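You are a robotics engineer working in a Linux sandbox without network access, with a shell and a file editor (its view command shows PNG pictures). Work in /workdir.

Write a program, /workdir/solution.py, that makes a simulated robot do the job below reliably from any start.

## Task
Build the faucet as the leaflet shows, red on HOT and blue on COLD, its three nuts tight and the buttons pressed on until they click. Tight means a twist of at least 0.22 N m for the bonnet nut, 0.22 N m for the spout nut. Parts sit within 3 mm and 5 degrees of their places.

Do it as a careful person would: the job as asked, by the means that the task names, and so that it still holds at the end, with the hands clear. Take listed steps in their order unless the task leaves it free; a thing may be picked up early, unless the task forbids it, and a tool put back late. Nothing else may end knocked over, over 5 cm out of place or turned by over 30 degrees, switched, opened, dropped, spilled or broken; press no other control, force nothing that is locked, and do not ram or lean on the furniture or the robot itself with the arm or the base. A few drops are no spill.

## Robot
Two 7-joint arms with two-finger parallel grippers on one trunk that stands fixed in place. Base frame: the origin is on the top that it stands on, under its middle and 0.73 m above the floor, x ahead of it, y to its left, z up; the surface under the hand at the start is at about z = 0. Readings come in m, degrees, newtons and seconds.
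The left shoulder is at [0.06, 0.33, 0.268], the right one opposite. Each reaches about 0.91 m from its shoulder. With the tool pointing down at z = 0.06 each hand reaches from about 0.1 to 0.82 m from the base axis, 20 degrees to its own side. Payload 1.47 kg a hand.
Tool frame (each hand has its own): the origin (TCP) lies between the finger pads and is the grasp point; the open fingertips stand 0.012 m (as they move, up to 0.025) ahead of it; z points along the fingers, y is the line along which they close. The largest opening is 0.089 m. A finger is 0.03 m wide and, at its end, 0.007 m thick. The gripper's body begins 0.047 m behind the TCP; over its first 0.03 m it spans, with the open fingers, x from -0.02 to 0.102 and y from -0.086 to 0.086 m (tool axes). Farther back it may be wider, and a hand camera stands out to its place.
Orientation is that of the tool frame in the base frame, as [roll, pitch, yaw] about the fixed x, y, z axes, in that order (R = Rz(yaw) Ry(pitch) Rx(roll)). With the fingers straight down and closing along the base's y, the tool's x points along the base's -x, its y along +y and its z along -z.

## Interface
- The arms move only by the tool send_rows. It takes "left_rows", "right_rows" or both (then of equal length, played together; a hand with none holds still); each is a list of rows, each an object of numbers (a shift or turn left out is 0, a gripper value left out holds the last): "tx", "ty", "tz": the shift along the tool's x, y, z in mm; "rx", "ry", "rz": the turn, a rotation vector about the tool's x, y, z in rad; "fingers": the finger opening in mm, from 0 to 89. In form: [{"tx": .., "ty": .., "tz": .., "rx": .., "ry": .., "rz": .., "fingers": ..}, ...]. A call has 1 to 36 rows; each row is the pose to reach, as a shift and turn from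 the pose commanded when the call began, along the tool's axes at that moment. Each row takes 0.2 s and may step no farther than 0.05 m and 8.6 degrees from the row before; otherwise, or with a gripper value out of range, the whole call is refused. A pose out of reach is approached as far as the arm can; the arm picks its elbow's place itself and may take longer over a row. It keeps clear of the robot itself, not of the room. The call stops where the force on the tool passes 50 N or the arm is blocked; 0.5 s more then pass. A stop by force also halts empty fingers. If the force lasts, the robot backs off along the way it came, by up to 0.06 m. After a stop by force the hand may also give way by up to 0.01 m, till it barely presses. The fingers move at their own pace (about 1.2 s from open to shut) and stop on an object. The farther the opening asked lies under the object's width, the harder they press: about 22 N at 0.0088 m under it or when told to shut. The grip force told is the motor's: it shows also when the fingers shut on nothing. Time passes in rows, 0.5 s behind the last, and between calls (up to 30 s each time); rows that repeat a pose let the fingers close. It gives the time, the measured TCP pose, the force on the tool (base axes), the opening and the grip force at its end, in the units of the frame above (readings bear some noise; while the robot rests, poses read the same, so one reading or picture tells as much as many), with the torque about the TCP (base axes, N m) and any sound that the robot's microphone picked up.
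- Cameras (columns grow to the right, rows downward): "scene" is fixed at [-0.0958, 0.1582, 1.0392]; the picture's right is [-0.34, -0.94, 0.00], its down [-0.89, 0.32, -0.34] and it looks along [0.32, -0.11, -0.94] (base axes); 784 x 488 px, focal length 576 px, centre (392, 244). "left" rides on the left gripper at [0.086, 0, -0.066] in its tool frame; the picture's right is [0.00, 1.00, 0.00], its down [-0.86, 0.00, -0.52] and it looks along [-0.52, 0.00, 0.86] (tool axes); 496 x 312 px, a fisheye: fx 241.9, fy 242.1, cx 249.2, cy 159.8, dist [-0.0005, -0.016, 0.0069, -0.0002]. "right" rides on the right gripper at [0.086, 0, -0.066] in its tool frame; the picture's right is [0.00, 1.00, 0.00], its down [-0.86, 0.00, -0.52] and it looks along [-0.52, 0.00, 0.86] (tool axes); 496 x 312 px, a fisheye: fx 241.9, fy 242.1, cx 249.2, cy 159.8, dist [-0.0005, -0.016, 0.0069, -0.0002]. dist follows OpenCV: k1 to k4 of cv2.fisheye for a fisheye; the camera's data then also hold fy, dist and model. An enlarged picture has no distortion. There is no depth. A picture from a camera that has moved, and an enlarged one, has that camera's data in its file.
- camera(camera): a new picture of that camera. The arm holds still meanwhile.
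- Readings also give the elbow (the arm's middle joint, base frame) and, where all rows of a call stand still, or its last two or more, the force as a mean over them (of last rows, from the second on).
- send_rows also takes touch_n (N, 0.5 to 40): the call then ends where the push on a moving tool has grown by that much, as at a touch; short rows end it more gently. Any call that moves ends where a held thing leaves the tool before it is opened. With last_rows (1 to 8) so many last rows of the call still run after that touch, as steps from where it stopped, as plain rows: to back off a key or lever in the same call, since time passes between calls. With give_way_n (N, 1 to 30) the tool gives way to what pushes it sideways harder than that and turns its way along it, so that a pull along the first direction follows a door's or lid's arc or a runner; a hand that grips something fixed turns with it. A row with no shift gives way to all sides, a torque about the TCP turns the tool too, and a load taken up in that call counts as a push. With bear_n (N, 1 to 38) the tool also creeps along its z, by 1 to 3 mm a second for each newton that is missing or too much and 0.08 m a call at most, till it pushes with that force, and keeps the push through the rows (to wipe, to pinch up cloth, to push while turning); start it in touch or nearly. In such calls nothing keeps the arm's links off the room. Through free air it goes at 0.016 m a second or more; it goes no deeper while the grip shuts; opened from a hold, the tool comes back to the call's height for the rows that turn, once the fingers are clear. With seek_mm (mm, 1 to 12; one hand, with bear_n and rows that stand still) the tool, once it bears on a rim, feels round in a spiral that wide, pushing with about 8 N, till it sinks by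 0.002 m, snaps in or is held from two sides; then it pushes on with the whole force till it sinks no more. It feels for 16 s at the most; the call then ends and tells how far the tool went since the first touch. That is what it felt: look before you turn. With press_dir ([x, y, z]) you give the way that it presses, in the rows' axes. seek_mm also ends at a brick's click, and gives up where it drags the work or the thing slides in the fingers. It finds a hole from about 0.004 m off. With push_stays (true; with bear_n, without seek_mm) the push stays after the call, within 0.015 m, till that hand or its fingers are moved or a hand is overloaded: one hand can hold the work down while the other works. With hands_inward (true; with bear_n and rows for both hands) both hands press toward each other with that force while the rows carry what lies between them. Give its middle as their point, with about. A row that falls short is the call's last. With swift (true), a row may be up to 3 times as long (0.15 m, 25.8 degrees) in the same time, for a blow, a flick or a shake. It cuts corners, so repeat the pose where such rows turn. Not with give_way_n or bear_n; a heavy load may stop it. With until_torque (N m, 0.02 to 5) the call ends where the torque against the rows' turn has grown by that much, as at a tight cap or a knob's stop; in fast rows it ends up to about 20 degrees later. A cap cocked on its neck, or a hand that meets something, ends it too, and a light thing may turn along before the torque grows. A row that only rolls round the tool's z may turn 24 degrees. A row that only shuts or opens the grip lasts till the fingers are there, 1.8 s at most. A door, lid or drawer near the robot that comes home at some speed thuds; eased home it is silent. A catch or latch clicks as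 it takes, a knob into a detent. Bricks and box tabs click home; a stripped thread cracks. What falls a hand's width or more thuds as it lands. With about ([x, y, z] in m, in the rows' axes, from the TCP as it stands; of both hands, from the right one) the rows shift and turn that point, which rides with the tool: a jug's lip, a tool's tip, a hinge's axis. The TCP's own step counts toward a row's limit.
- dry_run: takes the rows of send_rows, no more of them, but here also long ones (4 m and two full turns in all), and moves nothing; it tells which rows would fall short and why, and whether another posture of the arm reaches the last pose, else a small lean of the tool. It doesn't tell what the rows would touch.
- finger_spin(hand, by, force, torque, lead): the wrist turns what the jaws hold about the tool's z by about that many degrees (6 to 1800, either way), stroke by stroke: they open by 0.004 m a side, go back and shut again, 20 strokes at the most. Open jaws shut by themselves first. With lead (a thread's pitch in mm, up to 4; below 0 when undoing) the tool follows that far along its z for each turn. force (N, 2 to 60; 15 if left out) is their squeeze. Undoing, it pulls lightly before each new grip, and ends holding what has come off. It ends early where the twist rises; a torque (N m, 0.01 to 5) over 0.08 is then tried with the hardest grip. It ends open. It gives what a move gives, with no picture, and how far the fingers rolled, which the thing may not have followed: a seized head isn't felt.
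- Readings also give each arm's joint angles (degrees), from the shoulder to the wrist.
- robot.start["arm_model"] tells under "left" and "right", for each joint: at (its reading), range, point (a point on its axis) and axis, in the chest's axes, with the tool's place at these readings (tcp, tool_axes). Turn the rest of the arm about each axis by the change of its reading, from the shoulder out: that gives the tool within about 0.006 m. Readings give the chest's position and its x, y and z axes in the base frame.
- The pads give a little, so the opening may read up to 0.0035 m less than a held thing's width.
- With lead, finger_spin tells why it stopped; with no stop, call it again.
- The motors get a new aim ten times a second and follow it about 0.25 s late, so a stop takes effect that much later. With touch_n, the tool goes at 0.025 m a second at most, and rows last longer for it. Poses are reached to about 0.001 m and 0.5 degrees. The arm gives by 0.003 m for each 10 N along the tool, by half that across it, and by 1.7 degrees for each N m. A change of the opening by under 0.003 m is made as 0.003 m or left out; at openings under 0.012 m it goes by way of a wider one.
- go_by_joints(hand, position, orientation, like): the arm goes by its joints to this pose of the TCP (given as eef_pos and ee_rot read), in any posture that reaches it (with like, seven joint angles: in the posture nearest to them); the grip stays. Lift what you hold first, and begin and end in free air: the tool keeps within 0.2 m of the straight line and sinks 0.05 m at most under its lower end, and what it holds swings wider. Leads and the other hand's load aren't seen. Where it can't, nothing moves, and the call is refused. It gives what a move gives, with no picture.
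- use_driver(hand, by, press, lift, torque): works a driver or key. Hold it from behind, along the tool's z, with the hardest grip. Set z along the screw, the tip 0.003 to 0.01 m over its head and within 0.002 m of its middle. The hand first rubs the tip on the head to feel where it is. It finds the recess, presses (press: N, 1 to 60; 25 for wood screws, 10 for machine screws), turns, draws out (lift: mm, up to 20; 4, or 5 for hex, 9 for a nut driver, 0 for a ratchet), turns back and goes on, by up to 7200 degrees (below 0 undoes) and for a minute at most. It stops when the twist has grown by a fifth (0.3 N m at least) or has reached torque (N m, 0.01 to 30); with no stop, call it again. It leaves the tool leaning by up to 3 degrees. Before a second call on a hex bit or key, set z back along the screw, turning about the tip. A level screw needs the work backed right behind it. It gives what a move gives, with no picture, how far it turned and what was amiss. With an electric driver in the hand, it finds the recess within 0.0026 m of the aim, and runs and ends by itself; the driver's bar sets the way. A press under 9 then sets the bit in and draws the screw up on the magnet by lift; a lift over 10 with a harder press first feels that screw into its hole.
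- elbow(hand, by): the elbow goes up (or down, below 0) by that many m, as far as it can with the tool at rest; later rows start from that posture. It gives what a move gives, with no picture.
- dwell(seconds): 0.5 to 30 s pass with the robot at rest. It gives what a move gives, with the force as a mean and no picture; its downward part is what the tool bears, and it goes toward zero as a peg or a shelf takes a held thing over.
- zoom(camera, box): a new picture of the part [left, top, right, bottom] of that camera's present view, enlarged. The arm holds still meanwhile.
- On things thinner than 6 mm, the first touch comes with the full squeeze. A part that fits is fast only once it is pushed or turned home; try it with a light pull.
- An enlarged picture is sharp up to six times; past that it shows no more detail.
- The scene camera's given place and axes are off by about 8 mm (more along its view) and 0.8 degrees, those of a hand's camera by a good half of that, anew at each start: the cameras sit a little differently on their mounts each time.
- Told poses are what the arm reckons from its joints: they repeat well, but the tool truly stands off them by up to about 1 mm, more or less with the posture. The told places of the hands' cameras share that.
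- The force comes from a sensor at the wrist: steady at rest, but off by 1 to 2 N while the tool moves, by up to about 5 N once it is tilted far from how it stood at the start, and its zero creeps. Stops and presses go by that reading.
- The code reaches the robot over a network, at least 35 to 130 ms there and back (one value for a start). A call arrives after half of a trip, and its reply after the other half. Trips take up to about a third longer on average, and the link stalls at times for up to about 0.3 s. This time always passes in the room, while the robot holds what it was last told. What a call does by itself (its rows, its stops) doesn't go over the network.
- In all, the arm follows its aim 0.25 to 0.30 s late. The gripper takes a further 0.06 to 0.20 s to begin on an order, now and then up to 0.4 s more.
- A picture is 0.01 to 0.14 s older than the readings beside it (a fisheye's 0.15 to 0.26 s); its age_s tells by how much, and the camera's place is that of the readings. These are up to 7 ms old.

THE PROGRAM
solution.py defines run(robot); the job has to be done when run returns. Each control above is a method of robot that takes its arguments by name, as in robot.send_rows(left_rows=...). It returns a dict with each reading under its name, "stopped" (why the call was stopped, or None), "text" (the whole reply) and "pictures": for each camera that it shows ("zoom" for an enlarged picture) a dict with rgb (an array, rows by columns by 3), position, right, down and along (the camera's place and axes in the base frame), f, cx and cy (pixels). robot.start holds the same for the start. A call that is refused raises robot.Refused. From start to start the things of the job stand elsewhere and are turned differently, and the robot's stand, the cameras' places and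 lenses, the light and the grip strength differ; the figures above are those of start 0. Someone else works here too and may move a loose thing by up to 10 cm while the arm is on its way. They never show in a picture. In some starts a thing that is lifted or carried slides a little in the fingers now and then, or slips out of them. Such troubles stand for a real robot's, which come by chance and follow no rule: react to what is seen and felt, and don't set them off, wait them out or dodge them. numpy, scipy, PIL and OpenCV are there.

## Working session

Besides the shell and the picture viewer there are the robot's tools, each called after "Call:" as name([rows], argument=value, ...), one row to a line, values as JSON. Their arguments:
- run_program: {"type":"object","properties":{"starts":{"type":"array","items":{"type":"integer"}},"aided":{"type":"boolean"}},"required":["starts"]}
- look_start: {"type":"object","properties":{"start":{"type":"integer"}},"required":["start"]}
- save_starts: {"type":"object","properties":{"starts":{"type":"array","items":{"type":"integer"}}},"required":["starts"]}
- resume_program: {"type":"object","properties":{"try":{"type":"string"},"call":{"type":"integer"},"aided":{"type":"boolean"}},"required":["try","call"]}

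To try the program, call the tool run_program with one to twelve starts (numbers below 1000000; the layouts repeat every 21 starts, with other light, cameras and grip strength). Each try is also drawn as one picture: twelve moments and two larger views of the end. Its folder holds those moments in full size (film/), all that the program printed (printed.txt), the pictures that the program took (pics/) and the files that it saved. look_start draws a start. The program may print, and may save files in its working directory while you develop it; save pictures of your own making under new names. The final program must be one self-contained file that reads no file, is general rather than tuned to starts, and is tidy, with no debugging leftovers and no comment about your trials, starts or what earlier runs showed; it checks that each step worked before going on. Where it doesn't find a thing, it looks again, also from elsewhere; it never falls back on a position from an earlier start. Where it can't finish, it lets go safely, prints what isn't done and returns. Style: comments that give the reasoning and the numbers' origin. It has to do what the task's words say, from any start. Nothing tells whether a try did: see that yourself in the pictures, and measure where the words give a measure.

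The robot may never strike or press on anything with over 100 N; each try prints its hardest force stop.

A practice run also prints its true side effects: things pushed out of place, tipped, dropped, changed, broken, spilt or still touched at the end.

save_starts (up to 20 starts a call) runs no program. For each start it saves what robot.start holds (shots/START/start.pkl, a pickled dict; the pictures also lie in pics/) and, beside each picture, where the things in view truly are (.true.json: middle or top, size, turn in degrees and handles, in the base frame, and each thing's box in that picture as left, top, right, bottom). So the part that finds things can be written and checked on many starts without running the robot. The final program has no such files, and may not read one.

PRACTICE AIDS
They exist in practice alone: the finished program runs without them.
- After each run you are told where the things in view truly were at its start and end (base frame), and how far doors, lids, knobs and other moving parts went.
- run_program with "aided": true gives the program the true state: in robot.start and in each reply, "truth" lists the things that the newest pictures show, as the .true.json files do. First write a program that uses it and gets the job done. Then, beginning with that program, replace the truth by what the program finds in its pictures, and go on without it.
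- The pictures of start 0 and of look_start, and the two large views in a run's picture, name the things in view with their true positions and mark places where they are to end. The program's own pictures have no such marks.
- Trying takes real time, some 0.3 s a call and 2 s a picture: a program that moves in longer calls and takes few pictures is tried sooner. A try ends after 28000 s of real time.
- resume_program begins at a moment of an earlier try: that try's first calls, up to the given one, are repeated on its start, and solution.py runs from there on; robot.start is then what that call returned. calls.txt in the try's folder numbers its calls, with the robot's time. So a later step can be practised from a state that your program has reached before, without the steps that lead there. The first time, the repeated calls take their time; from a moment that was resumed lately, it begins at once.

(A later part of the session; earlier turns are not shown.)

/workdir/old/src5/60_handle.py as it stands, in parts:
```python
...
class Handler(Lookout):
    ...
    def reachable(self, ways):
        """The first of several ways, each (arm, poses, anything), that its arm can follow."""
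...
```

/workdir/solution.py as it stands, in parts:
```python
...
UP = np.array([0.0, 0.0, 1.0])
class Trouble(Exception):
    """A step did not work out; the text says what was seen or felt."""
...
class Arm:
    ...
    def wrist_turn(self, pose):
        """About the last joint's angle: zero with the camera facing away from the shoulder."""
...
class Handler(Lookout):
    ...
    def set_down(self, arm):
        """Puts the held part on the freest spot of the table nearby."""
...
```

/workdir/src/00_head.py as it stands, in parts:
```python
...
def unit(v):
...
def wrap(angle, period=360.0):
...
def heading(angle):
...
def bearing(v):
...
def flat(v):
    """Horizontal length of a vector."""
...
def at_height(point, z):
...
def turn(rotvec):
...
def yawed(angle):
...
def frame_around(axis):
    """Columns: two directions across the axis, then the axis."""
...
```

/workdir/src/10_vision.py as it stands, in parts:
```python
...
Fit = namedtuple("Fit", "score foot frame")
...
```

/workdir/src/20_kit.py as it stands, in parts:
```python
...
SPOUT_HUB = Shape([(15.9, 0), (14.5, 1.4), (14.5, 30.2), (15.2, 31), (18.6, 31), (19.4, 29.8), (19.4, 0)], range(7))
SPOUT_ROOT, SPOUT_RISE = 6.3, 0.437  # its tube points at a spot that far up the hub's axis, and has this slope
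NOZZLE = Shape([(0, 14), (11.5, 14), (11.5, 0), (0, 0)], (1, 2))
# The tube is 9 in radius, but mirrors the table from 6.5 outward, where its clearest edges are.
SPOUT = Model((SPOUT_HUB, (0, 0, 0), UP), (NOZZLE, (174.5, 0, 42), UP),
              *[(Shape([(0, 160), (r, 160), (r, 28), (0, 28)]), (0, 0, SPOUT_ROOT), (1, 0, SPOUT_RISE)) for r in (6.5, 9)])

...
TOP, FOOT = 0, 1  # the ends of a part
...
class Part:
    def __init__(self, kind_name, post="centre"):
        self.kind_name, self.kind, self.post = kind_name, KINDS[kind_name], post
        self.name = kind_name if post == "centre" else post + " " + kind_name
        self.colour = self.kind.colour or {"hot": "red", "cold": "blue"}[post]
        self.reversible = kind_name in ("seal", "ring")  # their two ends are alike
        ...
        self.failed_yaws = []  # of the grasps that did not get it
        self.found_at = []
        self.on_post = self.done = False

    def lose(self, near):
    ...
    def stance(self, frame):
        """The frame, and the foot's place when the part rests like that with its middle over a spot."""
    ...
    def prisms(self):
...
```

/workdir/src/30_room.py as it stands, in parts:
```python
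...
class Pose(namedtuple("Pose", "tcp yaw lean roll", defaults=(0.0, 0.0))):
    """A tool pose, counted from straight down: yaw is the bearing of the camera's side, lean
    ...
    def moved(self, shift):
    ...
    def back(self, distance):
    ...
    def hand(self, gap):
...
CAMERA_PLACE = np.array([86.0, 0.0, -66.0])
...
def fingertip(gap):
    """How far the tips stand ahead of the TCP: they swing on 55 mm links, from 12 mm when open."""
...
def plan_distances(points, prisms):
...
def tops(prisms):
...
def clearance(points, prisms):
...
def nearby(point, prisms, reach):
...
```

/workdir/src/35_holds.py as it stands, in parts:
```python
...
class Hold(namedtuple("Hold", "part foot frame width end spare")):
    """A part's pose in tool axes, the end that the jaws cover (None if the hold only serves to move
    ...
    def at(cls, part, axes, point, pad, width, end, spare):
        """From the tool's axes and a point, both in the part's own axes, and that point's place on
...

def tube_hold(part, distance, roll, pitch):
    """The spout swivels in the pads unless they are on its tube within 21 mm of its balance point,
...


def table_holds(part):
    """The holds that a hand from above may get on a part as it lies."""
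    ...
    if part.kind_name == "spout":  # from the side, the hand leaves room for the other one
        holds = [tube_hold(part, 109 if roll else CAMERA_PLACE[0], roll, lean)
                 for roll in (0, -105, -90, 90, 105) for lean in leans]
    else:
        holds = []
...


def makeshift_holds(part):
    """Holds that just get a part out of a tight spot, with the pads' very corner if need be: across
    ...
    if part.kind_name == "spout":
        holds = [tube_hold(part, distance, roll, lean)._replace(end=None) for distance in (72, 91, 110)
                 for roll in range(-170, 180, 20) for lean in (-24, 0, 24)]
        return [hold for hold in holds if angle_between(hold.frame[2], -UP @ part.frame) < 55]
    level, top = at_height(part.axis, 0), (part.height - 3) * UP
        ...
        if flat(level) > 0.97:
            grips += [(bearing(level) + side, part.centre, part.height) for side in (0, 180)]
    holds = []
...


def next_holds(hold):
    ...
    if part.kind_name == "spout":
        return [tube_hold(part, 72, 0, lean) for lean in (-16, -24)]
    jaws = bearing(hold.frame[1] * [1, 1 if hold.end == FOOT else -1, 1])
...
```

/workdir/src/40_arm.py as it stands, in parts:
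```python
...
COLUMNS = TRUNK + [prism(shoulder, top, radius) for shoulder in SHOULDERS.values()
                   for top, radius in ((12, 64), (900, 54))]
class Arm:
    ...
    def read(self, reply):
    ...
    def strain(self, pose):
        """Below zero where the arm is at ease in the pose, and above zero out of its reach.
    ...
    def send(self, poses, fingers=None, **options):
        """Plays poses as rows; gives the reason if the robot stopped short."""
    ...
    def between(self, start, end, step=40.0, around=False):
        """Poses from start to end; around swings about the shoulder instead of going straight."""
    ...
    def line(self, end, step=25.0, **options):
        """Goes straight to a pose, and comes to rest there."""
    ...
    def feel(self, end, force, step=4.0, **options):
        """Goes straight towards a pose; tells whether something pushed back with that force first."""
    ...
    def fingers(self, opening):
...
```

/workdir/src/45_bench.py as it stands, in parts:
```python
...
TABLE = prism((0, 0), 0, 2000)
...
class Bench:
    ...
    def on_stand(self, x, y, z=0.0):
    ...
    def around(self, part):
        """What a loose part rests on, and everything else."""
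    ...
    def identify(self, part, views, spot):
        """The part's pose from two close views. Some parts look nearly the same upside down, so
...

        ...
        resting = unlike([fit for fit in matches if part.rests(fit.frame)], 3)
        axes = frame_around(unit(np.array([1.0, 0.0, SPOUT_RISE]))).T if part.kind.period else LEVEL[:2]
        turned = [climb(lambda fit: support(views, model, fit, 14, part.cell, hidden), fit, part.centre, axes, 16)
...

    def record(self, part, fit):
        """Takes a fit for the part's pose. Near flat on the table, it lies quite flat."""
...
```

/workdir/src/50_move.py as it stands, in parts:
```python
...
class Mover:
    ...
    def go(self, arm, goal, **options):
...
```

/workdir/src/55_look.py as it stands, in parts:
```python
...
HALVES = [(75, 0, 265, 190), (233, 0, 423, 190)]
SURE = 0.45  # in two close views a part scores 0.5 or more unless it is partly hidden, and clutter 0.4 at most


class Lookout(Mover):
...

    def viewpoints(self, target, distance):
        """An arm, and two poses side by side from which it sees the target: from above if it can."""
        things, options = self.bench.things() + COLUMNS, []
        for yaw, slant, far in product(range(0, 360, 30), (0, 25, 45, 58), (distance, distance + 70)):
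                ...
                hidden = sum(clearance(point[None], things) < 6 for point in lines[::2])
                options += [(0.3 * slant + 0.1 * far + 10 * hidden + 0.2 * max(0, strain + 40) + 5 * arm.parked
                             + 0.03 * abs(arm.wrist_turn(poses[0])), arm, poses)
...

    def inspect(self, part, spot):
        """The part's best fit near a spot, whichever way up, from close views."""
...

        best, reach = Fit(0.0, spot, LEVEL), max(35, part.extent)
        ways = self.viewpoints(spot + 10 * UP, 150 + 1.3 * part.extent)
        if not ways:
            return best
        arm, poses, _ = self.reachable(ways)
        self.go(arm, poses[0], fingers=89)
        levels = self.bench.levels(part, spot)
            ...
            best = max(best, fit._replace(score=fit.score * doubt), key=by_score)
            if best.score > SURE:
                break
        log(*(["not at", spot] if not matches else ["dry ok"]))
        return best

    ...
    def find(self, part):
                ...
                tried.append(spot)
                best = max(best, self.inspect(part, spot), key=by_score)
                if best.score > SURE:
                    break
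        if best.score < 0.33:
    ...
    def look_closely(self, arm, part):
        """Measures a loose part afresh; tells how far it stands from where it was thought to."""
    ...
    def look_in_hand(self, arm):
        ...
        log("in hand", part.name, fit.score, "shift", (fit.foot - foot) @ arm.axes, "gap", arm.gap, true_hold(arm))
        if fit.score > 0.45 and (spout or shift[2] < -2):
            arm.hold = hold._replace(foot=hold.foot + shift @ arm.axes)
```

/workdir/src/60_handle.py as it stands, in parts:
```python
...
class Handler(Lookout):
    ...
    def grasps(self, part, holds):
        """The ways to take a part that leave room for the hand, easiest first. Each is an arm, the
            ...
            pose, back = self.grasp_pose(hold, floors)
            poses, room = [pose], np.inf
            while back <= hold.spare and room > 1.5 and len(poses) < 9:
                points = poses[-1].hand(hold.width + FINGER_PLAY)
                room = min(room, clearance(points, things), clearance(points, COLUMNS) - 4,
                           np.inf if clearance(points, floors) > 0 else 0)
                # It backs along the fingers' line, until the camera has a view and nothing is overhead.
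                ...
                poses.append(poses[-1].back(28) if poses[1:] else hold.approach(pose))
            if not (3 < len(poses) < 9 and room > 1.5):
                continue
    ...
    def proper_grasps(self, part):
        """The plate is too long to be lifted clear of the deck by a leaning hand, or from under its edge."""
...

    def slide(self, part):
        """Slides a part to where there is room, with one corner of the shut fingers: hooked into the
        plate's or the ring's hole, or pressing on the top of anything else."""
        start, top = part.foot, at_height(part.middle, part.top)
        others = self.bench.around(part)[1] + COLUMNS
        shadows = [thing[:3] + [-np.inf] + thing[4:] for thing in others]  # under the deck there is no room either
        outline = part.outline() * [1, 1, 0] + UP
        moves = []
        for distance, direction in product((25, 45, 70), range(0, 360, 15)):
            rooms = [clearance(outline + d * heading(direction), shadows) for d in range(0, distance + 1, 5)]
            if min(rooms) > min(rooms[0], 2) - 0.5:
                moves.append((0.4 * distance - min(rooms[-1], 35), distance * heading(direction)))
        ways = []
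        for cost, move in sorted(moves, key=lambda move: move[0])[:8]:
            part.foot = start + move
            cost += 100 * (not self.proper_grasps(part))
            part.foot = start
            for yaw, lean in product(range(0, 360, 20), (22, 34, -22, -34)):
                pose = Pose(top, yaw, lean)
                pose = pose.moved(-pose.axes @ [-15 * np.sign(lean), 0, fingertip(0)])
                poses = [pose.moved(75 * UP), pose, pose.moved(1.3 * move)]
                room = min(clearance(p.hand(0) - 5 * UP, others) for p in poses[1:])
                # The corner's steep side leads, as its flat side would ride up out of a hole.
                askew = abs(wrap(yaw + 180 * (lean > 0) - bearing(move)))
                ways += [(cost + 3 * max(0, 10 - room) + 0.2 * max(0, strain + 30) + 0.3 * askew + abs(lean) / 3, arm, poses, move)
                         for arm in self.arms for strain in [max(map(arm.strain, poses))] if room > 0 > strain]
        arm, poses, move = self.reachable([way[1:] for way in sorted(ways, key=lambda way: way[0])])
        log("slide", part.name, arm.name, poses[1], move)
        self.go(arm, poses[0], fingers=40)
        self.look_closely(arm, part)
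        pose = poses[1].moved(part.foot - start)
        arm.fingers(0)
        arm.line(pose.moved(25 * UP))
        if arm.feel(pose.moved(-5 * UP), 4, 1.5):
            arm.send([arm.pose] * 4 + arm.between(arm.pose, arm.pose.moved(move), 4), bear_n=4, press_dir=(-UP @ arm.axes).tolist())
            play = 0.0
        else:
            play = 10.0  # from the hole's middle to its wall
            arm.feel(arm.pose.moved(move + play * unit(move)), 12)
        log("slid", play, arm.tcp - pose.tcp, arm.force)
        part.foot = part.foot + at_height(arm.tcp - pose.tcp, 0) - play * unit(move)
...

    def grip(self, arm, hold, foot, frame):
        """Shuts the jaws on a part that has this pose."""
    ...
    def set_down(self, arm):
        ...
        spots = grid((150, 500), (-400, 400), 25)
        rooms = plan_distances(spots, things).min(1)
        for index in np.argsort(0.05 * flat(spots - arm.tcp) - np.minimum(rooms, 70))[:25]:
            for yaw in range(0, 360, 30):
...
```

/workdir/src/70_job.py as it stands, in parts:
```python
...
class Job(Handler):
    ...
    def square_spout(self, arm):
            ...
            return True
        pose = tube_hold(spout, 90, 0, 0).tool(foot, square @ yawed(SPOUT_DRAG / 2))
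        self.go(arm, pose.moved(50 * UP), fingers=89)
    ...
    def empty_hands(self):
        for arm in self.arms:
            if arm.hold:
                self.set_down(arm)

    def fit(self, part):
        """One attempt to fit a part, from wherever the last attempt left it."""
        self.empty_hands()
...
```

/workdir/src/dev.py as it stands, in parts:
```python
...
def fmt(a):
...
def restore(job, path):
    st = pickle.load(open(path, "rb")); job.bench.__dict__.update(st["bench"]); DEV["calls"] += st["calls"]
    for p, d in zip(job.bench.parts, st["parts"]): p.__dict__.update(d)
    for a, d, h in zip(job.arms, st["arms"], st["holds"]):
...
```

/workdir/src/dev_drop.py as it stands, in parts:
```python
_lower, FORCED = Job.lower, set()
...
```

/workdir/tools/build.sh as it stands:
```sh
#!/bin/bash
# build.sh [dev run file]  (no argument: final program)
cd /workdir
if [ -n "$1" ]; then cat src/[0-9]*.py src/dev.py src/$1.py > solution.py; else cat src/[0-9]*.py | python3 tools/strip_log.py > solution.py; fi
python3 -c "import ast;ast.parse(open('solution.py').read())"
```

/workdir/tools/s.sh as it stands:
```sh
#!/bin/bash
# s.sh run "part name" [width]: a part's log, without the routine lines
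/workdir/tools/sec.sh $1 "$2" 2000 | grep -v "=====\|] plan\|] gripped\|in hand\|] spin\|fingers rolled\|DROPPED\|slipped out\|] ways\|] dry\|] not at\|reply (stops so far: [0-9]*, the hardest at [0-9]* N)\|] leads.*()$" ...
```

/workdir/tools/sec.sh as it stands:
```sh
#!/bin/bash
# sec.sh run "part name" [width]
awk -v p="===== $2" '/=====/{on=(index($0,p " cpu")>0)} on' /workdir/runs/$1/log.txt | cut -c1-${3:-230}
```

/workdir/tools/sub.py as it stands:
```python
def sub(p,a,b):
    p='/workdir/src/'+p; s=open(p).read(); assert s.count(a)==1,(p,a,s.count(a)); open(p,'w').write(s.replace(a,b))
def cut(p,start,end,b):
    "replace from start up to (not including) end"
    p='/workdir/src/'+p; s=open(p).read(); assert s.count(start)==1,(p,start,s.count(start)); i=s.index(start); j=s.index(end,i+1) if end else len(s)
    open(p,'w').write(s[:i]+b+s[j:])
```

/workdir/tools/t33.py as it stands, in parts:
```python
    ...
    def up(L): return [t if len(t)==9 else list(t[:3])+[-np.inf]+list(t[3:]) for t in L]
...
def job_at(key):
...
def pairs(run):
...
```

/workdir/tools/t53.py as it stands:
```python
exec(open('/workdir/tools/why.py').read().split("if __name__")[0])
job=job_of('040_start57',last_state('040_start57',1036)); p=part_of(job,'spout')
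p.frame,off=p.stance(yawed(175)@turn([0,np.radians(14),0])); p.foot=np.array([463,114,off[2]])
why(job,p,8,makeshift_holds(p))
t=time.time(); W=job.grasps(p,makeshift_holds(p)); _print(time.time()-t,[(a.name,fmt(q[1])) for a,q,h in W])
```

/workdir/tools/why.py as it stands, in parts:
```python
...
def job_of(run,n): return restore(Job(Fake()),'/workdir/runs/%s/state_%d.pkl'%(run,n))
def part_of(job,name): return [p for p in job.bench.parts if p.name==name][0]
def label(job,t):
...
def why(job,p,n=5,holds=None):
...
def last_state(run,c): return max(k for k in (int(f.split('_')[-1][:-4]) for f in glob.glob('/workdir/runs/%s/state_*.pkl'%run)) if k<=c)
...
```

```bash
cd /workdir && python3 - <<'E'
exec(open('tools/sub.py').read())
cut('35_holds.py','def tube_hold(','def table_holds','''def tube_hold(part, distance, pitch, end=TOP, roll=0, angle=180):
    """The spout swivels in the pads unless they are on its tube within 21 mm of its balance point,
    91 mm from the hub. For fitting, the hand comes from above with its camera over the hub."""
    axes = turn(np.radians(roll) * SPOUT_TUBE) @ Pose(None, angle, pitch).axes
    return Hold.at(part, axes, SPOUT_ROOT * UP + distance * SPOUT_TUBE / SPOUT_TUBE[0], (0, 12), 18, end, 8)


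''')
sub('35_holds.py','''        holds = [tube_hold(part, 109 if roll else CAMERA_PLACE[0], roll, lean)
                 for roll in (0, -105, -90, 90, 105) for lean in leans]
''','''        holds = [tube_hold(part, CAMERA_PLACE[0], lean) for lean in leans]
        holds += [tube_hold(part, 109, lean + 24, FOOT, roll, 0) for roll in (-105, -90, 90, 105) for lean in leans]
''')
sub('35_holds.py','''        holds = [tube_hold(part, distance, roll, lean)._replace(end=None) for distance in (72, 91, 110)
                 for roll in range(-170, 180, 20) for lean in (-24, 0, 24)]
''','''        holds = [tube_hold(part, distance, lean, None, roll, angle) for distance in (72, 91, 110)
                 for roll in range(0, 360, 12) for angle in (0, 180) for lean in range(-48, 49, 16)]
''')
sub('35_holds.py','[tube_hold(part, 72, 0, lean) for','[tube_hold(part, 72, lean) for')
sub('70_job.py','tube_hold(spout, 90, 0, 0)','tube_hold(spout, 90, 0)')
sub('20_kit.py','''SPOUT_ROOT, SPOUT_RISE = 6.3, 0.437  # its tube points at a spot that far up the hub's axis, and has this slope
''','''SPOUT_ROOT, SPOUT_RISE = 6.3, 0.437  # its tube points at a spot that far up the hub's axis, and has this slope
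SPOUT_TUBE = unit(np.array([1.0, 0.0, SPOUT_RISE]))
''')
sub('20_kit.py','(0, 0, SPOUT_ROOT), (1, 0, SPOUT_RISE))','(0, 0, SPOUT_ROOT), SPOUT_TUBE)')
sub('45_bench.py','frame_around(unit(np.array([1.0, 0.0, SPOUT_RISE]))).T','frame_around(SPOUT_TUBE).T')
sub('60_handle.py','''        rooms = plan_distances(spots, things).min(1)
''','''        # Close to a column, the arms are folded too tightly to take it up again in the usual way.
        rooms = np.minimum(plan_distances(spots, things).min(1), plan_distances(spots, COLUMNS).min(1) - 100)
''')
cut('60_handle.py','    def slide(self, part):','    def grip(self','''    def slide(self, part):
        """Slides a part to where there is room, with one corner of the shut fingers: hooked into its
        hole if it has one, or else pressing on its top."""
        start, hub = part.foot, part.foot + part.height / 4 * part.axis
        top = at_height(hub, tops(nearby(hub, part.prisms(), 0)).max())
        others = self.bench.around(part)[1] + COLUMNS
        shadows = [thing[:3] + [-np.inf] + thing[4:] for thing in others]  # under the deck there is no room either
        outline = part.outline() * [1, 1, 0] + UP
        moves = []
        for distance, direction in product((25, 45, 70), range(0, 360, 15)):
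            rooms = [clearance(outline + d * heading(direction), shadows) for d in range(0, distance + 1, 5)]
            if min(rooms) > min(rooms[0], 2) - 0.5:
                moves.append((0.4 * distance - min(rooms[-1], 35), distance * heading(direction)))
        ways = []
        for cost, move in sorted(moves, key=lambda move: move[0])[:12]:
            part.foot = start + move
            cost += 100 * (not self.proper_grasps(part))
            part.foot = start
            for yaw, lean in product(range(0, 360, 20), (22, 34, 48, 60, -22, -34, -48)):
                pose = Pose(top, yaw, lean)
                pose = pose.moved(-pose.axes @ [-15 * np.sign(lean), 0, fingertip(0)])
                poses = [pose.moved(6 * UP).back(80), pose, pose.moved(1.3 * move)]
                hands = [p.hand(0) for p in (poses[0], pose.moved(6 * UP), pose.moved(-5 * UP), poses[2].moved(-5 * UP))]
                room = clearance(np.vstack(hands), others + [TABLE])
                # The corner's steep side leads, as its flat side would ride up out of a hole.
                askew = abs(wrap(yaw + 180 * (lean > 0) - bearing(move)))
                ways += [(cost + 3 * max(0, 10 - room) + 0.2 * max(0, strain + 30) + 0.3 * askew + abs(lean) / 2, arm, poses, move)
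                         for arm in self.arms for strain in [max(map(arm.strain, poses))] if room > 0 > strain]
        arm, poses, move = self.reachable([way[1:] for way in sorted(ways, key=lambda way: way[0])])
        log("slide", part.name, arm.name, poses[1], move)
        self.go(arm, poses[0], fingers=40)
        self.look_closely(arm, part)
        pose = poses[1].moved(part.foot - start)
        arm.fingers(0)
        arm.feel(pose.moved(6 * UP), 8, 15)
        if arm.feel(pose.moved(-5 * UP), 4, 1.5):
            arm.send([arm.pose] * 4 + arm.between(arm.pose, arm.pose.moved(move), 4), bear_n=4, press_dir=(-UP @ arm.axes).tolist())
            play = 0.0
        else:
            play = 10.0  # from the hole's middle to its wall
            arm.feel(arm.pose.moved(move + play * unit(move)), 12)
        log("slid", play, arm.tcp - pose.tcp, arm.force)
        part.foot = part.foot + at_height(arm.tcp - pose.tcp, 0) - play * unit(move)
        arm.line(arm.pose.moved(-play / 3 * unit(move)).at_height(pose.tcp[2] + 6), 4)
        arm.line(arm.pose.back(80))

''')
E
python3 tools/t53.py | tail -1
cat > tools/t54.py <<'E'
exec(open('/workdir/tools/t33.py').read().split("if sys.argv[0]")[0])
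def log(*a): _print(*[fmt(x) for x in a])
for key,b,part,views,spot,T in pairs('040_start57'):
    if key.endswith(':212'):
        f=b.identify(part,views,spot); b.record(part,f); job=job_at(key); job.bench=b; break
t=time.time(); W=job.grasps(part,makeshift_holds(part)); _print(time.time()-t,[(a.name,fmt(q[1])) for a,q,h in W])
def reach(ways):
    _print(len(ways),time.time()-t); [_print(w[0].name,fmt(w[1][1]),w[2]) for w in ways[:5]]; raise SystemExit
job.reachable=reach
job.slide(part)
E
python3 tools/t54.py
```

```text
0.4056434631347656 [('left', '([340.6 127.2  43.2] -1.53 13.59 -11.94)'), ('left', '([344.2 127.1  43.6] -3.20 -2.18 -11.83)'), ('left', '([340.6 127.2  43.2] 178.47 -13.59 11.94)'), ('right', '([344.2 127.1  43.6] -3.20 -2.18 -11.83)'), ('right', '([344.2 127.1  43.6] 176.80 2.18 11.83)'), ('left', '([347.8 129.3  42.1] -4.74 -17.79 -24.06)')]
0.11054873466491699 []
0 6.201643466949463
```

```bash
cd /workdir && cat > tools/t54.py <<'E'
exec(open('/workdir/tools/t33.py').read().split("if sys.argv[0]")[0])
def log(*a): _print(*[fmt(x) for x in a])
if not os.path.exists('/workdir/v/div.pkl'):
  for key,b,part,views,spot,T in pairs('040_start57'):
    if key.endswith(':212'):
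        pickle.dump(tuple(b.identify(part,views,spot)),open('/workdir/v/div.pkl','wb')); break
job=job_at('040s57:212'); part=part_of(job,'diverter'); job.bench.record(part,Fit(*pickle.load(open('/workdir/v/div.pkl','rb'))))
why(job,part,6,makeshift_holds(part))
others = job.bench.around(part)[1] + COLUMNS+[TABLE]
hub=part.foot + part.height / 4 * part.axis; top = at_height(hub, tops(nearby(hub, part.prisms(), 0)).max())
for lean in (34,48,60):
  for yaw in (-40,-20,0,20,40):
    pose = Pose(top, yaw, lean); pose = pose.moved(-pose.axes @ [-15 * np.sign(lean), 0, fingertip(0)])
    s=''
    for p in (pose.moved(6 * UP).back(80), pose.moved(6 * UP), pose.moved(-5 * UP)):
        pts=p.hand(0); t=others[np.argmin([clearance(pts,[t]) for t in others])]
        s+=' %.0f %s %s'%(clearance(pts,others),label(job,t),[int(a.strain(p)) for a in job.arms])
    _print(yaw,lean,s)
E
python3 tools/t54.py
```

```text
diverter [315.7   1.8   6.7] axis [-0.3 -1.  -0. ] yaw -18.04 stand [359.8 -50.6   0. ] floors ()
  holds/reach/depth [144, np.int64(101), np.int64(112)]
   ([302.  -11.6  29.1] -18.04 48.00 -0.00) end None back 7.4/7.5 strain -24 (0.11 2.43) stand0 [ 15.  -36.   -9.6]
   ([305.2 -12.7  29.9] -18.04 40.00 -0.00) end None back 7.2/7.5 strain -11 (-3.59 2.55) stand0 [ 15.  -36.  -12.6]
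   ([305.2 -12.7  29.9] 161.96 -40.00 0.00) end None back 7.2/7.5 strain -36 (-3.59 2.55) stand0 [-15.   36.  -12.6]
   ([308.6 -13.8  30.2] -18.04 32.00 -0.00) end None back 7.0/7.5 strain -34 (-7.60 2.65) stand0 [ 14.  -43.  -18.8]
   ([308.6 -13.8  30.2] 161.96 -32.00 0.00) end None back 7.0/7.5 strain -57 (-7.60 2.65) stand0 [-14.   43.  -18.8]
   ([300. -11.  26.] 161.96 0.00 -0.00) end None back 5.3/7.5 strain -53 (-8.27 2.84) stand0 [-15.   36.  -27.3]
-40 34  28 stand0 [-8, 0] -6 stand0 [-57, -16] -7 stand0 [-60, -15]
-20 34  31 stand0 [-35, -29] -6 stand0 [-75, -17] -7 stand0 [-77, -14]
0 34  35 stand0 [-34, -34] -6 stand0 [-13, -11] -4 stand0 [-9, -7]
20 34  31 stand0 [-27, -31] -6 stand0 [-18, -63] -7 stand0 [-15, -66]
40 34  28 stand0 [10, 2] -6 stand0 [-17, -47] -7 stand0 [-15, -50]
-40 48  32 stand0 [35, 59] -9 stand0 [-38, 6] -4 stand0 [-44, 6]
-20 48  32 column2 [-8, -6] -8 stand0 [-55, -2] -3 stand0 [-59, 0]
0 48  -18 column2 [-9, -8] -4 stand0 [6, -82] 2 stand0 [-82, -82]
20 48  37 stand0 [6, 4] -8 stand0 [-3, -44] -3 stand0 [-1, -49]
40 48  32 stand0 [71, 45] -9 stand0 [17, -30] -4 stand0 [17, -36]
-40 60  6 hot cartridge2 [42, 97] -6 stand0 [-15, 39] -0 stand0 [-15, 39]
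-20 60  17 column1 [-4, 8] -6 stand0 [-54, 6] 2 stand0 [-60, 7]
0 60  -13 column2 [6, 8] -4 stand0 [-76, -76] 4 stand0 [-76, -76]
20 60  18 column1 [21, 7] -6 stand0 [4, -44] 2 stand0 [6, -51]
40 60  17 column6 [109, 54] -6 stand0 [50, -4] -0 stand0 [50, -4]
```

```bash
cd /workdir && python3 - <<'E'
exec(open('tools/sub.py').read())
sub('60_handle.py','(22, 34, 48, 60, -22, -34, -48)','(22, 34, 48, -22, -34)')
sub('35_holds.py','[(bearing(level) + side, part.centre, part.height) for side in (0, 180)]','[(bearing(level) + side, part.centre + 2 * part.frame[2], part.height) for side in (0, 180)]')
sub('60_handle.py','''            poses, room = [pose], np.inf
            while back <= hold.spare and room > 1.5 and len(poses) < 9:
''','''            # The boxes that stand for the fingers are generous, which a makeshift hold may use up.
            poses, room, least = [pose], np.inf, -1.0 if hold.end is None else 1.5
            while back <= hold.spare and room > least and len(poses) < 9:
''')
sub('60_handle.py','np.inf if clearance(points, floors) > 0 else 0)','np.inf if clearance(points, floors) > 0 else least)')
sub('60_handle.py','(3 < len(poses) < 9 and room > 1.5)','(3 < len(poses) < 9 and room > least)')
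E
cat > tools/t54.py <<'E'
exec(open('/workdir/tools/t33.py').read().split("if sys.argv[0]")[0])
def log(*a): _print(*[fmt(x) for x in a])
job=job_at('040s57:212'); part=part_of(job,'diverter'); job.bench.record(part,Fit(*pickle.load(open('/workdir/v/div.pkl','rb'))))
why(job,part,4,makeshift_holds(part))
_print([(a.name,fmt(q[1])) for a,q,h in job.grasps(part,makeshift_holds(part))])
# map: where around the stand can a lying / standing part be had?
rng=np.random.default_rng(0)
for name,tip in (('diverter',90),('hot seal',90),('hot seal',0),('hot cartridge',81),('hot button',90),('ring',0),('hot bonnet nut',180),('hot handle',0),('hot shroud',90)):
    job=job_at('040s57:212'); part_of(job,'diverter').foot=None; p=part_of(job,name); row=[]
    for dx in (-80,-70,-60,-50,-44,-38,-30,-20,0,30,44,55,70):
        ok=0
        for k in range(4):
            p.frame,off=p.stance(yawed(rng.uniform(0,360))@turn(np.radians([tip,0,0]))); p.foot=job.bench.on_stand(dx,rng.uniform(-100,100))+off
            ok+=bool(job.proper_grasps(p) or job.grasps(p,makeshift_holds(p)))
        row.append(ok)
    _print('%-16s'%name,tip,row,flush=True)
E
time python3 tools/t54.py
```

```text
diverter [315.7   1.8   6.7] axis [-0.3 -1.  -0. ] yaw -18.04 stand [359.8 -50.6   0. ] floors ()
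  holds/reach/depth [144, np.int64(101), np.int64(120)]
   ([301.8 -11.6  27.7] -18.04 56.00 -0.00) end None back 4.0/7.5 strain -24 (1.84 2.29) stand0 [ 15.  -30.   -5.4]
   ([304.1 -12.3  29.1] -18.04 48.00 -0.00) end None back 4.5/7.5 strain -26 (-1.64 2.43) stand0 [ 15.  -36.   -9.6]
   ([306.8 -13.2  29.9] 161.96 -40.00 0.00) end None back 4.6/7.5 strain -37 (-3.03 2.55) stand0 [-15.   29.5 -11. ]
   ([306.8 -13.2  29.9] -18.04 40.00 -0.00) end None back 4.6/7.5 strain -10 (-3.03 2.55) stand0 [ 15.  -29.5 -11. ]
[('left', '([301.8 -11.6  27.7] -18.04 56.00 -0.00)')]
diverter         90 [4, 4, 3, 2, 0, 1, 0, 0, 0, 0, 2, 1, 3]
hot seal         90 [4, 4, 4, 1, 0, 1, 0, 0, 0, 0, 0, 4, 4]
hot seal         0 [4, 4, 4, 4, 2, 2, 0, 0, 0, 0, 0, 4, 4]
hot cartridge    81 [4, 4, 2, 3, 2, 1, 1, 0, 0, 0, 3, 3, 4]
hot button       90 [4, 4, 4, 2, 1, 0, 0, 0, 0, 0, 0, 1, 4]
ring             0 [4, 4, 3, 1, 0, 0, 0, 0, 0, 0, 0, 2, 4]
hot bonnet nut   180 [4, 4, 4, 4, 1, 0, 0, 0, 0, 0, 0, 4, 4]
hot handle       0 [4, 4, 3, 4, 1, 0, 0, 0, 0, 0, 0, 1, 4]
hot shroud       90 [4, 3, 3, 2, 0, 0, 1, 0, 0, 0, 0, 1, 3]
real	1m43.524s
user	1m43.611s
sys	0m0.056s
```

```bash
cd /workdir && cat > tools/t55.py <<'E'
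exec(open('/workdir/tools/why.py').read().split("if __name__")[0])
import re
for run in sorted(glob.glob('/workdir/runs/040_*')):
    run=run.split('/')[-1]; job=job_of(run,last_state(run,400)); m=job.bench.middle; L=open('/workdir/runs/%s/log.txt'%run).read().split('\n'); out=[]
    for i,l in enumerate(L):
        g=re.match(r'.*FORCED (.*?) \d+ \d+ \[(.*)\]',l)
        if not g: continue
        at=np.array(g[2].split(),float)
        for l2 in L[i:]:
            if '] inspect '+g[1] in l2 or '] on post '+g[1] in l2:
                T=[(np.array(a.split(),float),int(t)) for a,t in re.findall(r'\(\[([^\]]*)\] [-\d.]+ [-\d.]+ (\d+)\)',l2)]
                if T:
                    c,t=min(T,key=lambda t:flat(t[0]-at)); out.append('%s from %s to %s t%d'%(g[1].split()[-1],np.int32(at-m),np.int32(c-m),t))
                break
    _print(run,' | '.join(out))
E
python3 tools/t55.py; grep -h "DROPPED" runs/03[3-9]*/log.txt runs/02[5-7]*/log.txt runs/03[0-2]*/log.txt 2>/dev/null | cut -c1-150 | head -40
```

```text
040_start47 plate from [  0   0 140] to [151   1   7] t0 | diverter from [  4  54 145] to [ 111 -122    6] t90 | cartridge from [  0 101 129] to [178  55  14] t81 | cartridge from [ 18 -56 141] to [ 18 -58 109] t0 | nut from [-34 207  56] to [-35 206   9] t0 | shroud from [  58 -252   42] to [  16 -247   24] t90 | handle from [ 95 278  30] to [ 94 297   8] t0 | handle from [ 28 -53 171] to [114 -84   8] t0 | button from [  -1 -101  171] to [ 165 -160    6] t180
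040_start50 plate from [-21  -6 145] to [-171   10    7] t0 | seal from [ -37 -113  141] to [-121  -79    7] t0 | cartridge from [-42 120 129] to [-121  122   14] t81 | nut from [ 16 238  57] to [  9 245   9] t0 | spout from [123 285  50] to [ 32 320  15] t96 | shroud from [ 78 -96  83] to [  78 -103   25] t0 | handle from [  0 102 166] to [ 72 181   8] t0 | handle from [ 71 171 109] to [ 62 204   8] t180 | button from [  20 -182  114] to [ -16 -196    9] t90 | button from [  39 -240   84] to [  41 -244    6] t0
040_start54 plate from [-134  -12   56] to [-134  -12    7] t0 | seal from [ -20 -281   70] to [  76 -271    9] t90 | cartridge from [-67  26  97] to [-119   57   14] t81 | nut from [-15 193 118] to [-34 199   9] t0 | spout from [ 18  60 170] to [-61  46  72] t45 | shroud from [ 10  71 171] to [-291  191   25] t180 | shroud from [ -44 -273   29] to [ -38 -256   25] t0 | button from [  52 -187  108] to [  54 -212    9] t90
040_start57 plate from [  0   0 145] to [-180   -4    7] t0 | diverter from [-34  60 121] to [-50  36   6] t90 | seal from [-211 -146   29] to [-228 -128    9] t90 | cartridge from [-58 108 140] to [-98 146  14] t81 | cartridge from [-134  128   42] to [-99 137  14] t81 | nut from [  0 101 166] to [  0 102 115] t0 | nut from [ 35  45 171] to [  0 102 109] t0 | spout from [ 95 188 125] to [ 15 172  25] t14 | shroud from [ -10 -239   32] to [ -19 -239   25] t0 | handle from [ 68 206 113] to [ 22 245   8] t0 | button from [ 61 -34 142] to [ 62 -33   6] t0
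[110 167s] DROPPED plate [309.1   0.8 144.8] ([309.1   0.6 172. ] 90.20 0.20 0.10)
[111 170s] DROPPED plate [182.3  28.4  82.5] ([182.1  27.9 110.3] 103.60 0.10 -0.10)
[155 250s] DROPPED diverter [310.9   0.1 139.3] ([315.3  -4.8 188.8] -44.86 -32.10 0.18)
[414 611s] DROPPED cold seal [ 262.6 -109.4  128.8] ([ 262.8 -110.4  164.1] -73.51 15.90 -0.10)
[469 704s] DROPPED hot cartridge [288.4 117.1 130. ] ([291.  114.5 196.2] -45.04 -24.00 -0.28)
[575 889s] DROPPED ring [309.3  -0.7 148.7] ([309.5  -0.6 174.8] 44.90 0.00 0.00)
[602 932s] DROPPED ring [351.8 -44.  150.9] ([352.2 -43.7 176.6] 13.70 0.00 -0.30)
[633 978s] DROPPED hot bonnet nut [307.1 155.9 168.7] ([307.6 156.2 197.5] 26.09 7.80 -0.10)
[713 1264s] DROPPED cold bonnet nut [352.4  10.6 159.7] ([352.4  11.4 189.4] -47.11 -16.30 0.10)
[758 1438s] DROPPED spout [480.5 279.9  80.3] ([394.4 278.8 139.8] 0.20 0.20 0.10)
[850 1700s] DROPPED cold shroud [ 332.5 -212.2   97.8] ([ 337.1 -209.5  144.3] 29.93 -32.10 -0.09)
[961 1859s] DROPPED cold handle [388.8  96.5  82.5] ([387.9  96.7 107.5] -4.48 -7.90 -0.30)
[1193 2354s] DROPPED hot button [365.6 -67.9 135. ] ([365.6 -67.4 163.1] 36.30 -0.20 0.20)
[115 172s] DROPPED plate [307.8 -50.7 144.4] ([308.  -50.7 171.2] 80.50 0.10 0.20)
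[239 356s] DROPPED hot cartridge [303.1  86.7 112.9] ([302.7  86.8 176.8] -44.82 -7.90 0.30)
[281 449s] DROPPED hot cartridge [286.4 101.8  39.8] ([279.  101.1  62.4] -49.90 7.69 14.91)
[350 567s] DROPPED cold cartridge [ 359.3 -153.8  130.1] ([ 358.7 -152.8  195.6] -60.40 -15.80 0.00)
[406 664s] DROPPED ring [ 454.3 -249.6   56.4] ([ 454.3 -249.4   81.7] 15.20 0.00 -0.20)
[510 1190s] DROPPED cold bonnet nut [ 358.5 -154.   170.9] ([ 358.9 -154.1  197.3] -55.50 -0.20 -0.10)
[563 1388s] DROPPED spout [421.3 295.3  49.7] ([337.2 306.6 109.5] -7.69 -7.90 -0.20)
[645 1547s] DROPPED spout nut [ 470.5 -199.5   78.9] ([ 470.4 -199.6  110.9] 146.70 -0.20 0.10)
[687 1627s] DROPPED cold button [ 360.6 -153.2  171. ] ([ 361.  -153.1  198.5] 44.70 0.10 0.00)
[95 140s] DROPPED plate [244.2 -75.1  83. ] ([244.1 -75.4 110.3] -107.00 0.30 -0.10)
[177 265s] DROPPED diverter [305.8  99.9 105.9] ([304.9 100.4 155.2] -26.70 -16.00 -0.00)
[218 318s] DROPPED hot seal [312.3 -30.  134.4] ([312.5 -30.7 168. ] -66.00 8.20 0.00)
[264 401s] DROPPED hot cartridge [361.1  51.6 124.5] ([360.4  52.3 188.3] -45.10 -8.00 -0.00)
[283 422s] DROPPED cold cartridge [309.3 209.6  69.7] ([308.3 209.2 134.2] -20.53 -16.20 0.19)
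[445 646s] DROPPED ring [ 511.4 -275.4   42.2] ([ 511.2 -275.6   68.3] 23.30 0.00 0.10)
[508 850s] DROPPED cold bonnet nut [363.5  24.7 171. ] ([362.6  24.1 198.5] 53.80 0.20 0.10)
[731 1295s] DROPPED hot handle [360.1  52.1 170.9] ([359.9  52.1 197.1] -44.90 0.30 0.20)
[95 141s] DROPPED plate [226.3 -55.  128.9] ([226.9 -55.1 156.6] -76.60 0.10 -0.10)
[172 254s] DROPPED diverter [278.  134.8 130.6] ([279.2 126.2 179.8] -71.30 -28.21 1.84)
[258 374s] DROPPED cold seal [ 193.  -208.1   69.4] ([ 192.5 -208.3  103.7] -164.91 15.80 -0.10)
[280 395s] DROPPED hot cartridge [207.9 162.2  52.4] ([209.6 160.1 117.8] -44.86 -24.00 0.28)
[407 591s] DROPPED ring [328.3 -19.9 145. ] ([327.9 -19.  169.8] 41.60 0.10 -0.10)
[525 742s] DROPPED hot bonnet nut [309.5 101.5 165.9] ([309.2 102.  193.4] 80.18 8.30 -0.30)
[606 984s] DROPPED cold bonnet nut [342.3  -5.4 170.8] ([342.   -5.1 199.1] 124.40 8.00 0.00)
[633 1036s] DROPPED spout [388.5 390.9  49.9] ([303.9 389.7 110.1] 0.68 -8.00 0.30)
[779 1291s] DROPPED cold shroud [ 310.8 -101.7  165.3] ([ 310.7 -101.6  209.5] 45.21 -8.20 -0.20)
[1033 1824s] DROPPED cold handle [377.8  13.1 145.1] ([378.   13.3 170.8] 2.10 0.20 -0.10)
```

```bash
cd /workdir && tools/s.sh 040_start54 "hot bonnet nut" 200 | grep -v elbow | head -24; echo; tools/s.sh 040_start57 "hot cartridge" 200 | grep -v elbow | head -30; echo;  tools/s.sh 040_start54 "hot button" 200 | grep -v "elbow\|leads\|unw" | head -40
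```

```text
450 look 0.83 [309 129 0.2] off [0.7 0 0.2] yaw 0 0.00
456 FORCED 6 13 [344 43 118]
460 short [4.4 0 2.7] [-21 -15 -32 105 -8.1 87 -83]
466 leads left (470 110) ((0.17 [334 220 0]) (0.19 [348 246 0]) (0.92 [384 13 0]) (0.68 [396 11 0]) (0.81 [384 22 0]) (0.35 [379 -2.8 0]) (0.57 [372 13 0]))
476 inspect [384 13 0] 0.89 -> 0.88 [383 13 8.6] tilt 179 (([325 50 9] 0 -82 0) ([385 13 9] 0 -132 180))
478 slide left ([384 13 45] 200 34 0) [25 0 0]
481 look 0.84 [384 13 18] off [1.3 0.4 1] yaw -1.19 -1.19
485 slid 10 [35 0.3 -4.8] [-0.5 0.3 0.4]
496 look 0.78 [409 9.9 18] off [0.1 -3.8 1.3] yaw -1.19 -1.19
504 meet ([330 -24 280] 30 45 77) ([329 14 279] -120 77 45) 0
511 met 0.23 off [-2.3 1.2 8.1] 2.46 TRUE shift [0.4 -0.8 3.1] tilt 70
517 PRINT Trouble with the: the other hand does not see it between the fingers
522 set down [200 -100 29] [0.3 -0.2 12] [-0.4 -1 0.2]
528 look 0.83 [195 -94 17] off [-5.3 5.7 0.9] yaw 58 58
533 look 0.83 [195 -94 17] off [0 0 0.8] yaw 58 58
542 meet ([330 -24 280] 30 45 77) ([329 14 279] -120 77 45) 0
549 met 0.72 off [1.3 1.4 -1.2] 0.33 TRUE shift [-0.8 -1.1 1.4] tilt 90
552 felt 0.35 10 [-1.2 0.8 0.5] [1.2 -0.8 -1.1]
554 passed [-1.6 1.4 0.7] [1.1 -1 -0.4]
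562 unwind left [-136 19 155 159 101 71 -174]
564 PRINT Trouble with the: it found no way there; nothing moved
568 set down [175 -100 0] [0.1 -0.5 0] [0.2 0.4 0.6]
575 look 0.82 [175 -101 0.3] off [-0.1 -1.1 0.3] yaw -0.20 -0.20
584 lowered [0.1 0.5 107] force [0.4 1.5 1.1] (-49 -0.10 -0.10) TRUE shift [0.7 -0.1 0.8] tilt 0

579 look 0.86 [176 109 5] off [1 0.9 0] yaw 0 0.00
585 FORCED 7 11 [301 58 140]
598 leads left (200 105) ((0.33 [258 94 0]) (0.33 [258 93 0]) (0.23 [262 94 0]) (0.53 [259 94 0]) (0.40 [266 79 0]) (0.52 [259 94 0]) )
608 inspect [259 94 0] 0.59 -> 0.65 [260 94 13] tilt 80 (([261 96 14] -5 -87 81))
615 look 0.83 [285 73 9.2] off [2.9 1.1 0.7] yaw -134 -134
627 PRINT Trouble with the: the hands cannot meet
632 set down [167 -105 8.4] [0.3 0.5 -1.4] [-0.2 0.7 1]
641 look 0.82 [166 -105 9.6] off [-1.1 0 -0.2] yaw 166 165
652 meet ([343 16 293] 107 -31 48) ([367 -34 317] 162 48 -31) 0
658 met 0.08 off [6.9 -3 -3.5] 1.25 TRUE shift [6.7 0.1 26] tilt 92
662 PRINT Trouble with the: the other hand does not see it between the fingers
669 set down [172 -22 21] [-0.1 -0.9 11] [0.8 0 2.2]
675 look 0.61 [175 -24 9.8] off [2.6 -1.8 0.2] yaw -133 -133
683 meet ([330 17 297] 90 -44 -0) ([330 -36 326] 0 0 44) 0
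690 met 0.79 off [2 0.9 -0.1] 0.41 TRUE shift [1.1 0.3 0.5] tilt 45
693 felt 0.24 22 [0.4 0.2 0.8] [0.8 -0.3 0.5]
695 passed [0.1 0.2 0.9] [0.8 0.1 0.8]
706 lowered [0.6 0.4 88] force [-1.5 -1 5.1] (44 0.10 -0.20) TRUE shift [-1.8 -1.3 1.1] tilt 0
711 on post 0.83 [0.2 -0.5 0] best (0.83 [361 51 87]) yaw 44 (([360 52 119] 87 126 0))

883 look 0.92 [375 -428 0] off [-0.1 1.9 0] yaw 0 0.00
889 FORCED 5 19 [412 -337 108]
905 inspect [413 -361 0] 0.74 -> 0.49 [414 -362 6.5] tilt 15 (([414 -362 9] -3 -138 90))
908 inspect [413 -361 0] 0.43 -> 0.49 [414 -363 8] tilt 12 (([414 -362 9] -3 -138 90))
994 inspect [300 -594 0] 0.42 -> 0.25 [320 -604 16] tilt 119 (([414 -362 9] -3 -138 90))
997 inspect [300 -594 0] 0.39 -> 0.22 [322 -604 9.1] tilt 90 (([414 -362 9] -3 -138 90))
1019 inspect [359 -33 77] 0.37 -> 0.05 [336 -13 80] tilt 171 (([414 -362 9] -3 -138 90))
1081 inspect [-71 -433 -0] 0.40 -> 0.18 [-89 -438 12] tilt 122 (([414 -362 9] -3 -138 90))
1095 look 0.43 [415 -365 0.7] off [-0.5 -1.3 -0] yaw 106 102
1105 lowered [-1.1 -0.1 149] force [0.3 -0.9 0.7] (105 3.50 -0.10) TRUE shift [1.9 -0.1 -4] tilt 92
1106 reply (the right tool went since the first touch: [-0.0018, 0.0061, -0.0031])
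1106 sought [-2.3 5.8 147] force [-1.4 -2.2 10]
1108 lowered [-2.2 6 146] force [-1.8 -3.3 16] (104 3.60 -0.80) TRUE shift [1.2 -1 -6.1] tilt 89
1109 reply (the right tool went since the first touch: [-0.0012, 0.0067, -0.009] stopped in row 2 (right hand): it sank and bears again, or is held from two sides)
1109 sought [-3.3 13 137] force [1.1 -0.7 3.3]
1111 lowered [-3.4 13 142] force [1 -0.6 0.1] (106 4.80 -1.80) TRUE shift [1.6 -0.6 -7] tilt 88
1112 reply (heard: thud)
1116 pressed -5.64 [-6.1 -6.4 17]
1118 short [0.3 0.6 8.8] [18 -8.4 24 134 4.3 53 -66]
1121 on post 0 [-2.9 -0.8 2.6] best yaw 151 (([211 25 8] -1 17 90))
1121 PRINT Trouble with the: it is not on its post
1124 on post 0 [-3.2 -1 2.2] best yaw 151 (([211 25 8] -1 17 90))
1206 inspect [359 -33 77] 0.39 -> 0 [326 -65 40] tilt 71 (([211 25 8] -1 17 90))
1292 inspect [194 27 0] 0.58 -> 0.33 [211 22 5] tilt 83 (([211 25 8] -1 17 90))
1325 look 0.29 [204 20 4.4] off [-1.3 -0 0.1] yaw 113 115
1325 PRINT Trouble with the: it is not where it was seen
1335 inspect [211 22 0] 0.65 -> 0.43 [210 25 9.6] tilt 28 (([211 25 8] -1 17 90))
1338 inspect [211 22 0] 0.44 -> 0.49 [210 25 10] tilt 35 (([211 25 8] -1 17 90))
1415 inspect [359 -33 77] 0.38 -> 0 [324 -31 57] tilt 0 (([211 25 8] -1 17 90))
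1470 inspect [193 27 0] 0.57 -> 0.41 [211 22 4.3] tilt 62 (([211 25 8] -1 17 90))
1530 look 0.19 [209 25 4.4] off [1.4 -0.8 0.1] yaw 106 96
1530 PRINT Trouble with the: it is not where it was seen
1531 FAILED (([211 25 8] -1 17 90))
```

```bash
cd /workdir && cat runs/03[5-9]*/log.txt runs/040*/log.txt | grep "] in hand" | sed -E 's/.*in hand (hot |cold )?//; s/^([a-z ]*) ([0-9.-]+) shift.*tilt ([0-9]+)?.*/\1:\2:\3/; s/^([a-z ]*) ([0-9.-]+) shift.*/\1:\2:/' | awk -F: '{a[$1]=a[$1]" "int($2*100)($3>4?"(t"$3")":"")} END{for(k in a) print k":"a[k]}'
```

```text
shroud: 82 80 69 68 77 77 70 76 76 68 76 75 71 69 70 70 83 66 72 77 79 72 72 69
cartridge: 78 77 70 74 78 83 70 66 72 75 61 78 75 77 78 74 61 76 74 75 72 72 68 73
plate: 56 54 54 59 56 53 54 55 53 56 54 62 53
ring: 74 71 77 72 75 73(t179) 79 79 78 78 81 79
diverter: 72 66 65 71 83 68 57 74 64 77
spout: 56 71 68 63(t7) 39 19(t6) 68 56 63 71
spout nut: 55 56 48 50 43 49
seal: 44 33 28 28 26 36 36 24 28 36 45 34 40 38 41 38 32 40 32 34 32(t175) 43 35
button: 71 68 65 69 78 80 63 74 72 72 66 64 72 72 69 68 76 57 69 71 67 19(t92) 72 64 70
handle: 62 67 59 53 61 47 53 57 56 59 62 53 54 56 54 59 59 60 57 47 43(t179) 54 63 57 62
bonnet nut: 60 57 52 56 57 65 54 61 66 59 62 65 51 61 70 64 71 64 69 52 70 66 59 59
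```

```bash
cd /workdir && python3 - <<'E'
exec(open('tools/sub.py').read())
sub('55_look.py','''SURE = 0.45  # in two close views a part scores 0.5 or more unless it is partly hidden, and clutter 0.4 at most
''','''# In two close views clutter scores 0.4 at most, and a part in a mistaken stance 0.55.
LIKELY, SURE = 0.45, 0.6
''')
sub('55_look.py','''            if best.score > SURE:
                break
        log(*(["not at"''','''            if best.score > LIKELY:
                break
        log(*(["not at"''')
sub('55_look.py','''                best = max(best, self.inspect(part, spot), key=by_score)
                if best.score > SURE:
''','''                fit = self.inspect(part, spot)
                if 0.35 < fit.score < SURE:
                    fit = max(fit, self.inspect(part, fit.foot - part.stance(fit.frame)[1]), key=by_score)
                best = max(best, fit, key=by_score)
                if best.score > LIKELY:
''')
sub('55_look.py','''    def viewpoints(self, target, distance):
        """An arm, and two poses side by side from which it sees the target: from above if it can."""
''','''    def viewpoints(self, target, distance, used):
        """An arm, two poses side by side from which it sees the target, and the place between them:
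        from above if it can, and not from a place that was used before."""
''')
cut('55_look.py','''                options += [(0.3 * slant''','''    def inspect(''','''                place = target + far * toward
                cost = 0.3 * slant + 0.1 * far + 10 * hidden + sum(20 for old in used if flat(old - place) < 40)
                options += [(cost + 0.2 * max(0, strain + 40) + 5 * arm.parked + 0.03 * abs(arm.wrist_turn(poses[0])),
                             arm, poses, place)
                            for arm in self.arms for strain in [max(map(arm.strain, poses))] if strain < -10]
        return [option[1:] for option in sorted(options, key=lambda option: option[0])]

''')
sub('55_look.py','''150 + 1.3 * part.extent)
        if not ways:
            return best
        arm, poses, _ = self.reachable(ways)
''','''150 + 1.3 * part.extent, part.seen_from)
        if not ways:
            return best
        arm, poses, place = self.reachable(ways)
        part.seen_from.append(place)
''')
sub('20_kit.py','''        self.found_at = []
''','''        self.found_at, self.seen_from = [], []
''')
sub('55_look.py','''        if fit.score > 0.45 and (spout or shift[2] < -2):
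''','''        if fit.score < 0.3 and part.kind_name not in ("spout", "seal"):  # a seal is as black as the pads
            raise Trouble("it does not sit in the fingers as it should")
        if fit.score > 0.45 and (spout or shift[2] < -2):
''')
sub('70_job.py','''            if arm.hold:
                self.set_down(arm)
''','''            if arm.hold:
                part = arm.hold.part
                self.set_down(arm)
                part.lose(part.middle)  # after a mishap it may not have sat in the fingers as reckoned
''')
E
sed -i 's/for p, d in zip(job.bench.parts, st\["parts"\]): p.__dict__.update(d)/for p, d in zip(job.bench.parts, st["parts"]): p.__dict__.update(d)/' src/dev.py; tools/build.sh dev_run && grep -n "SURE\|LIKELY" solution.py
```

```text
1507:LIKELY, SURE = 0.45, 0.6
1630:            if best.score > LIKELY:
1665:                if 0.35 < fit.score < SURE:
1668:                if best.score > LIKELY:
```

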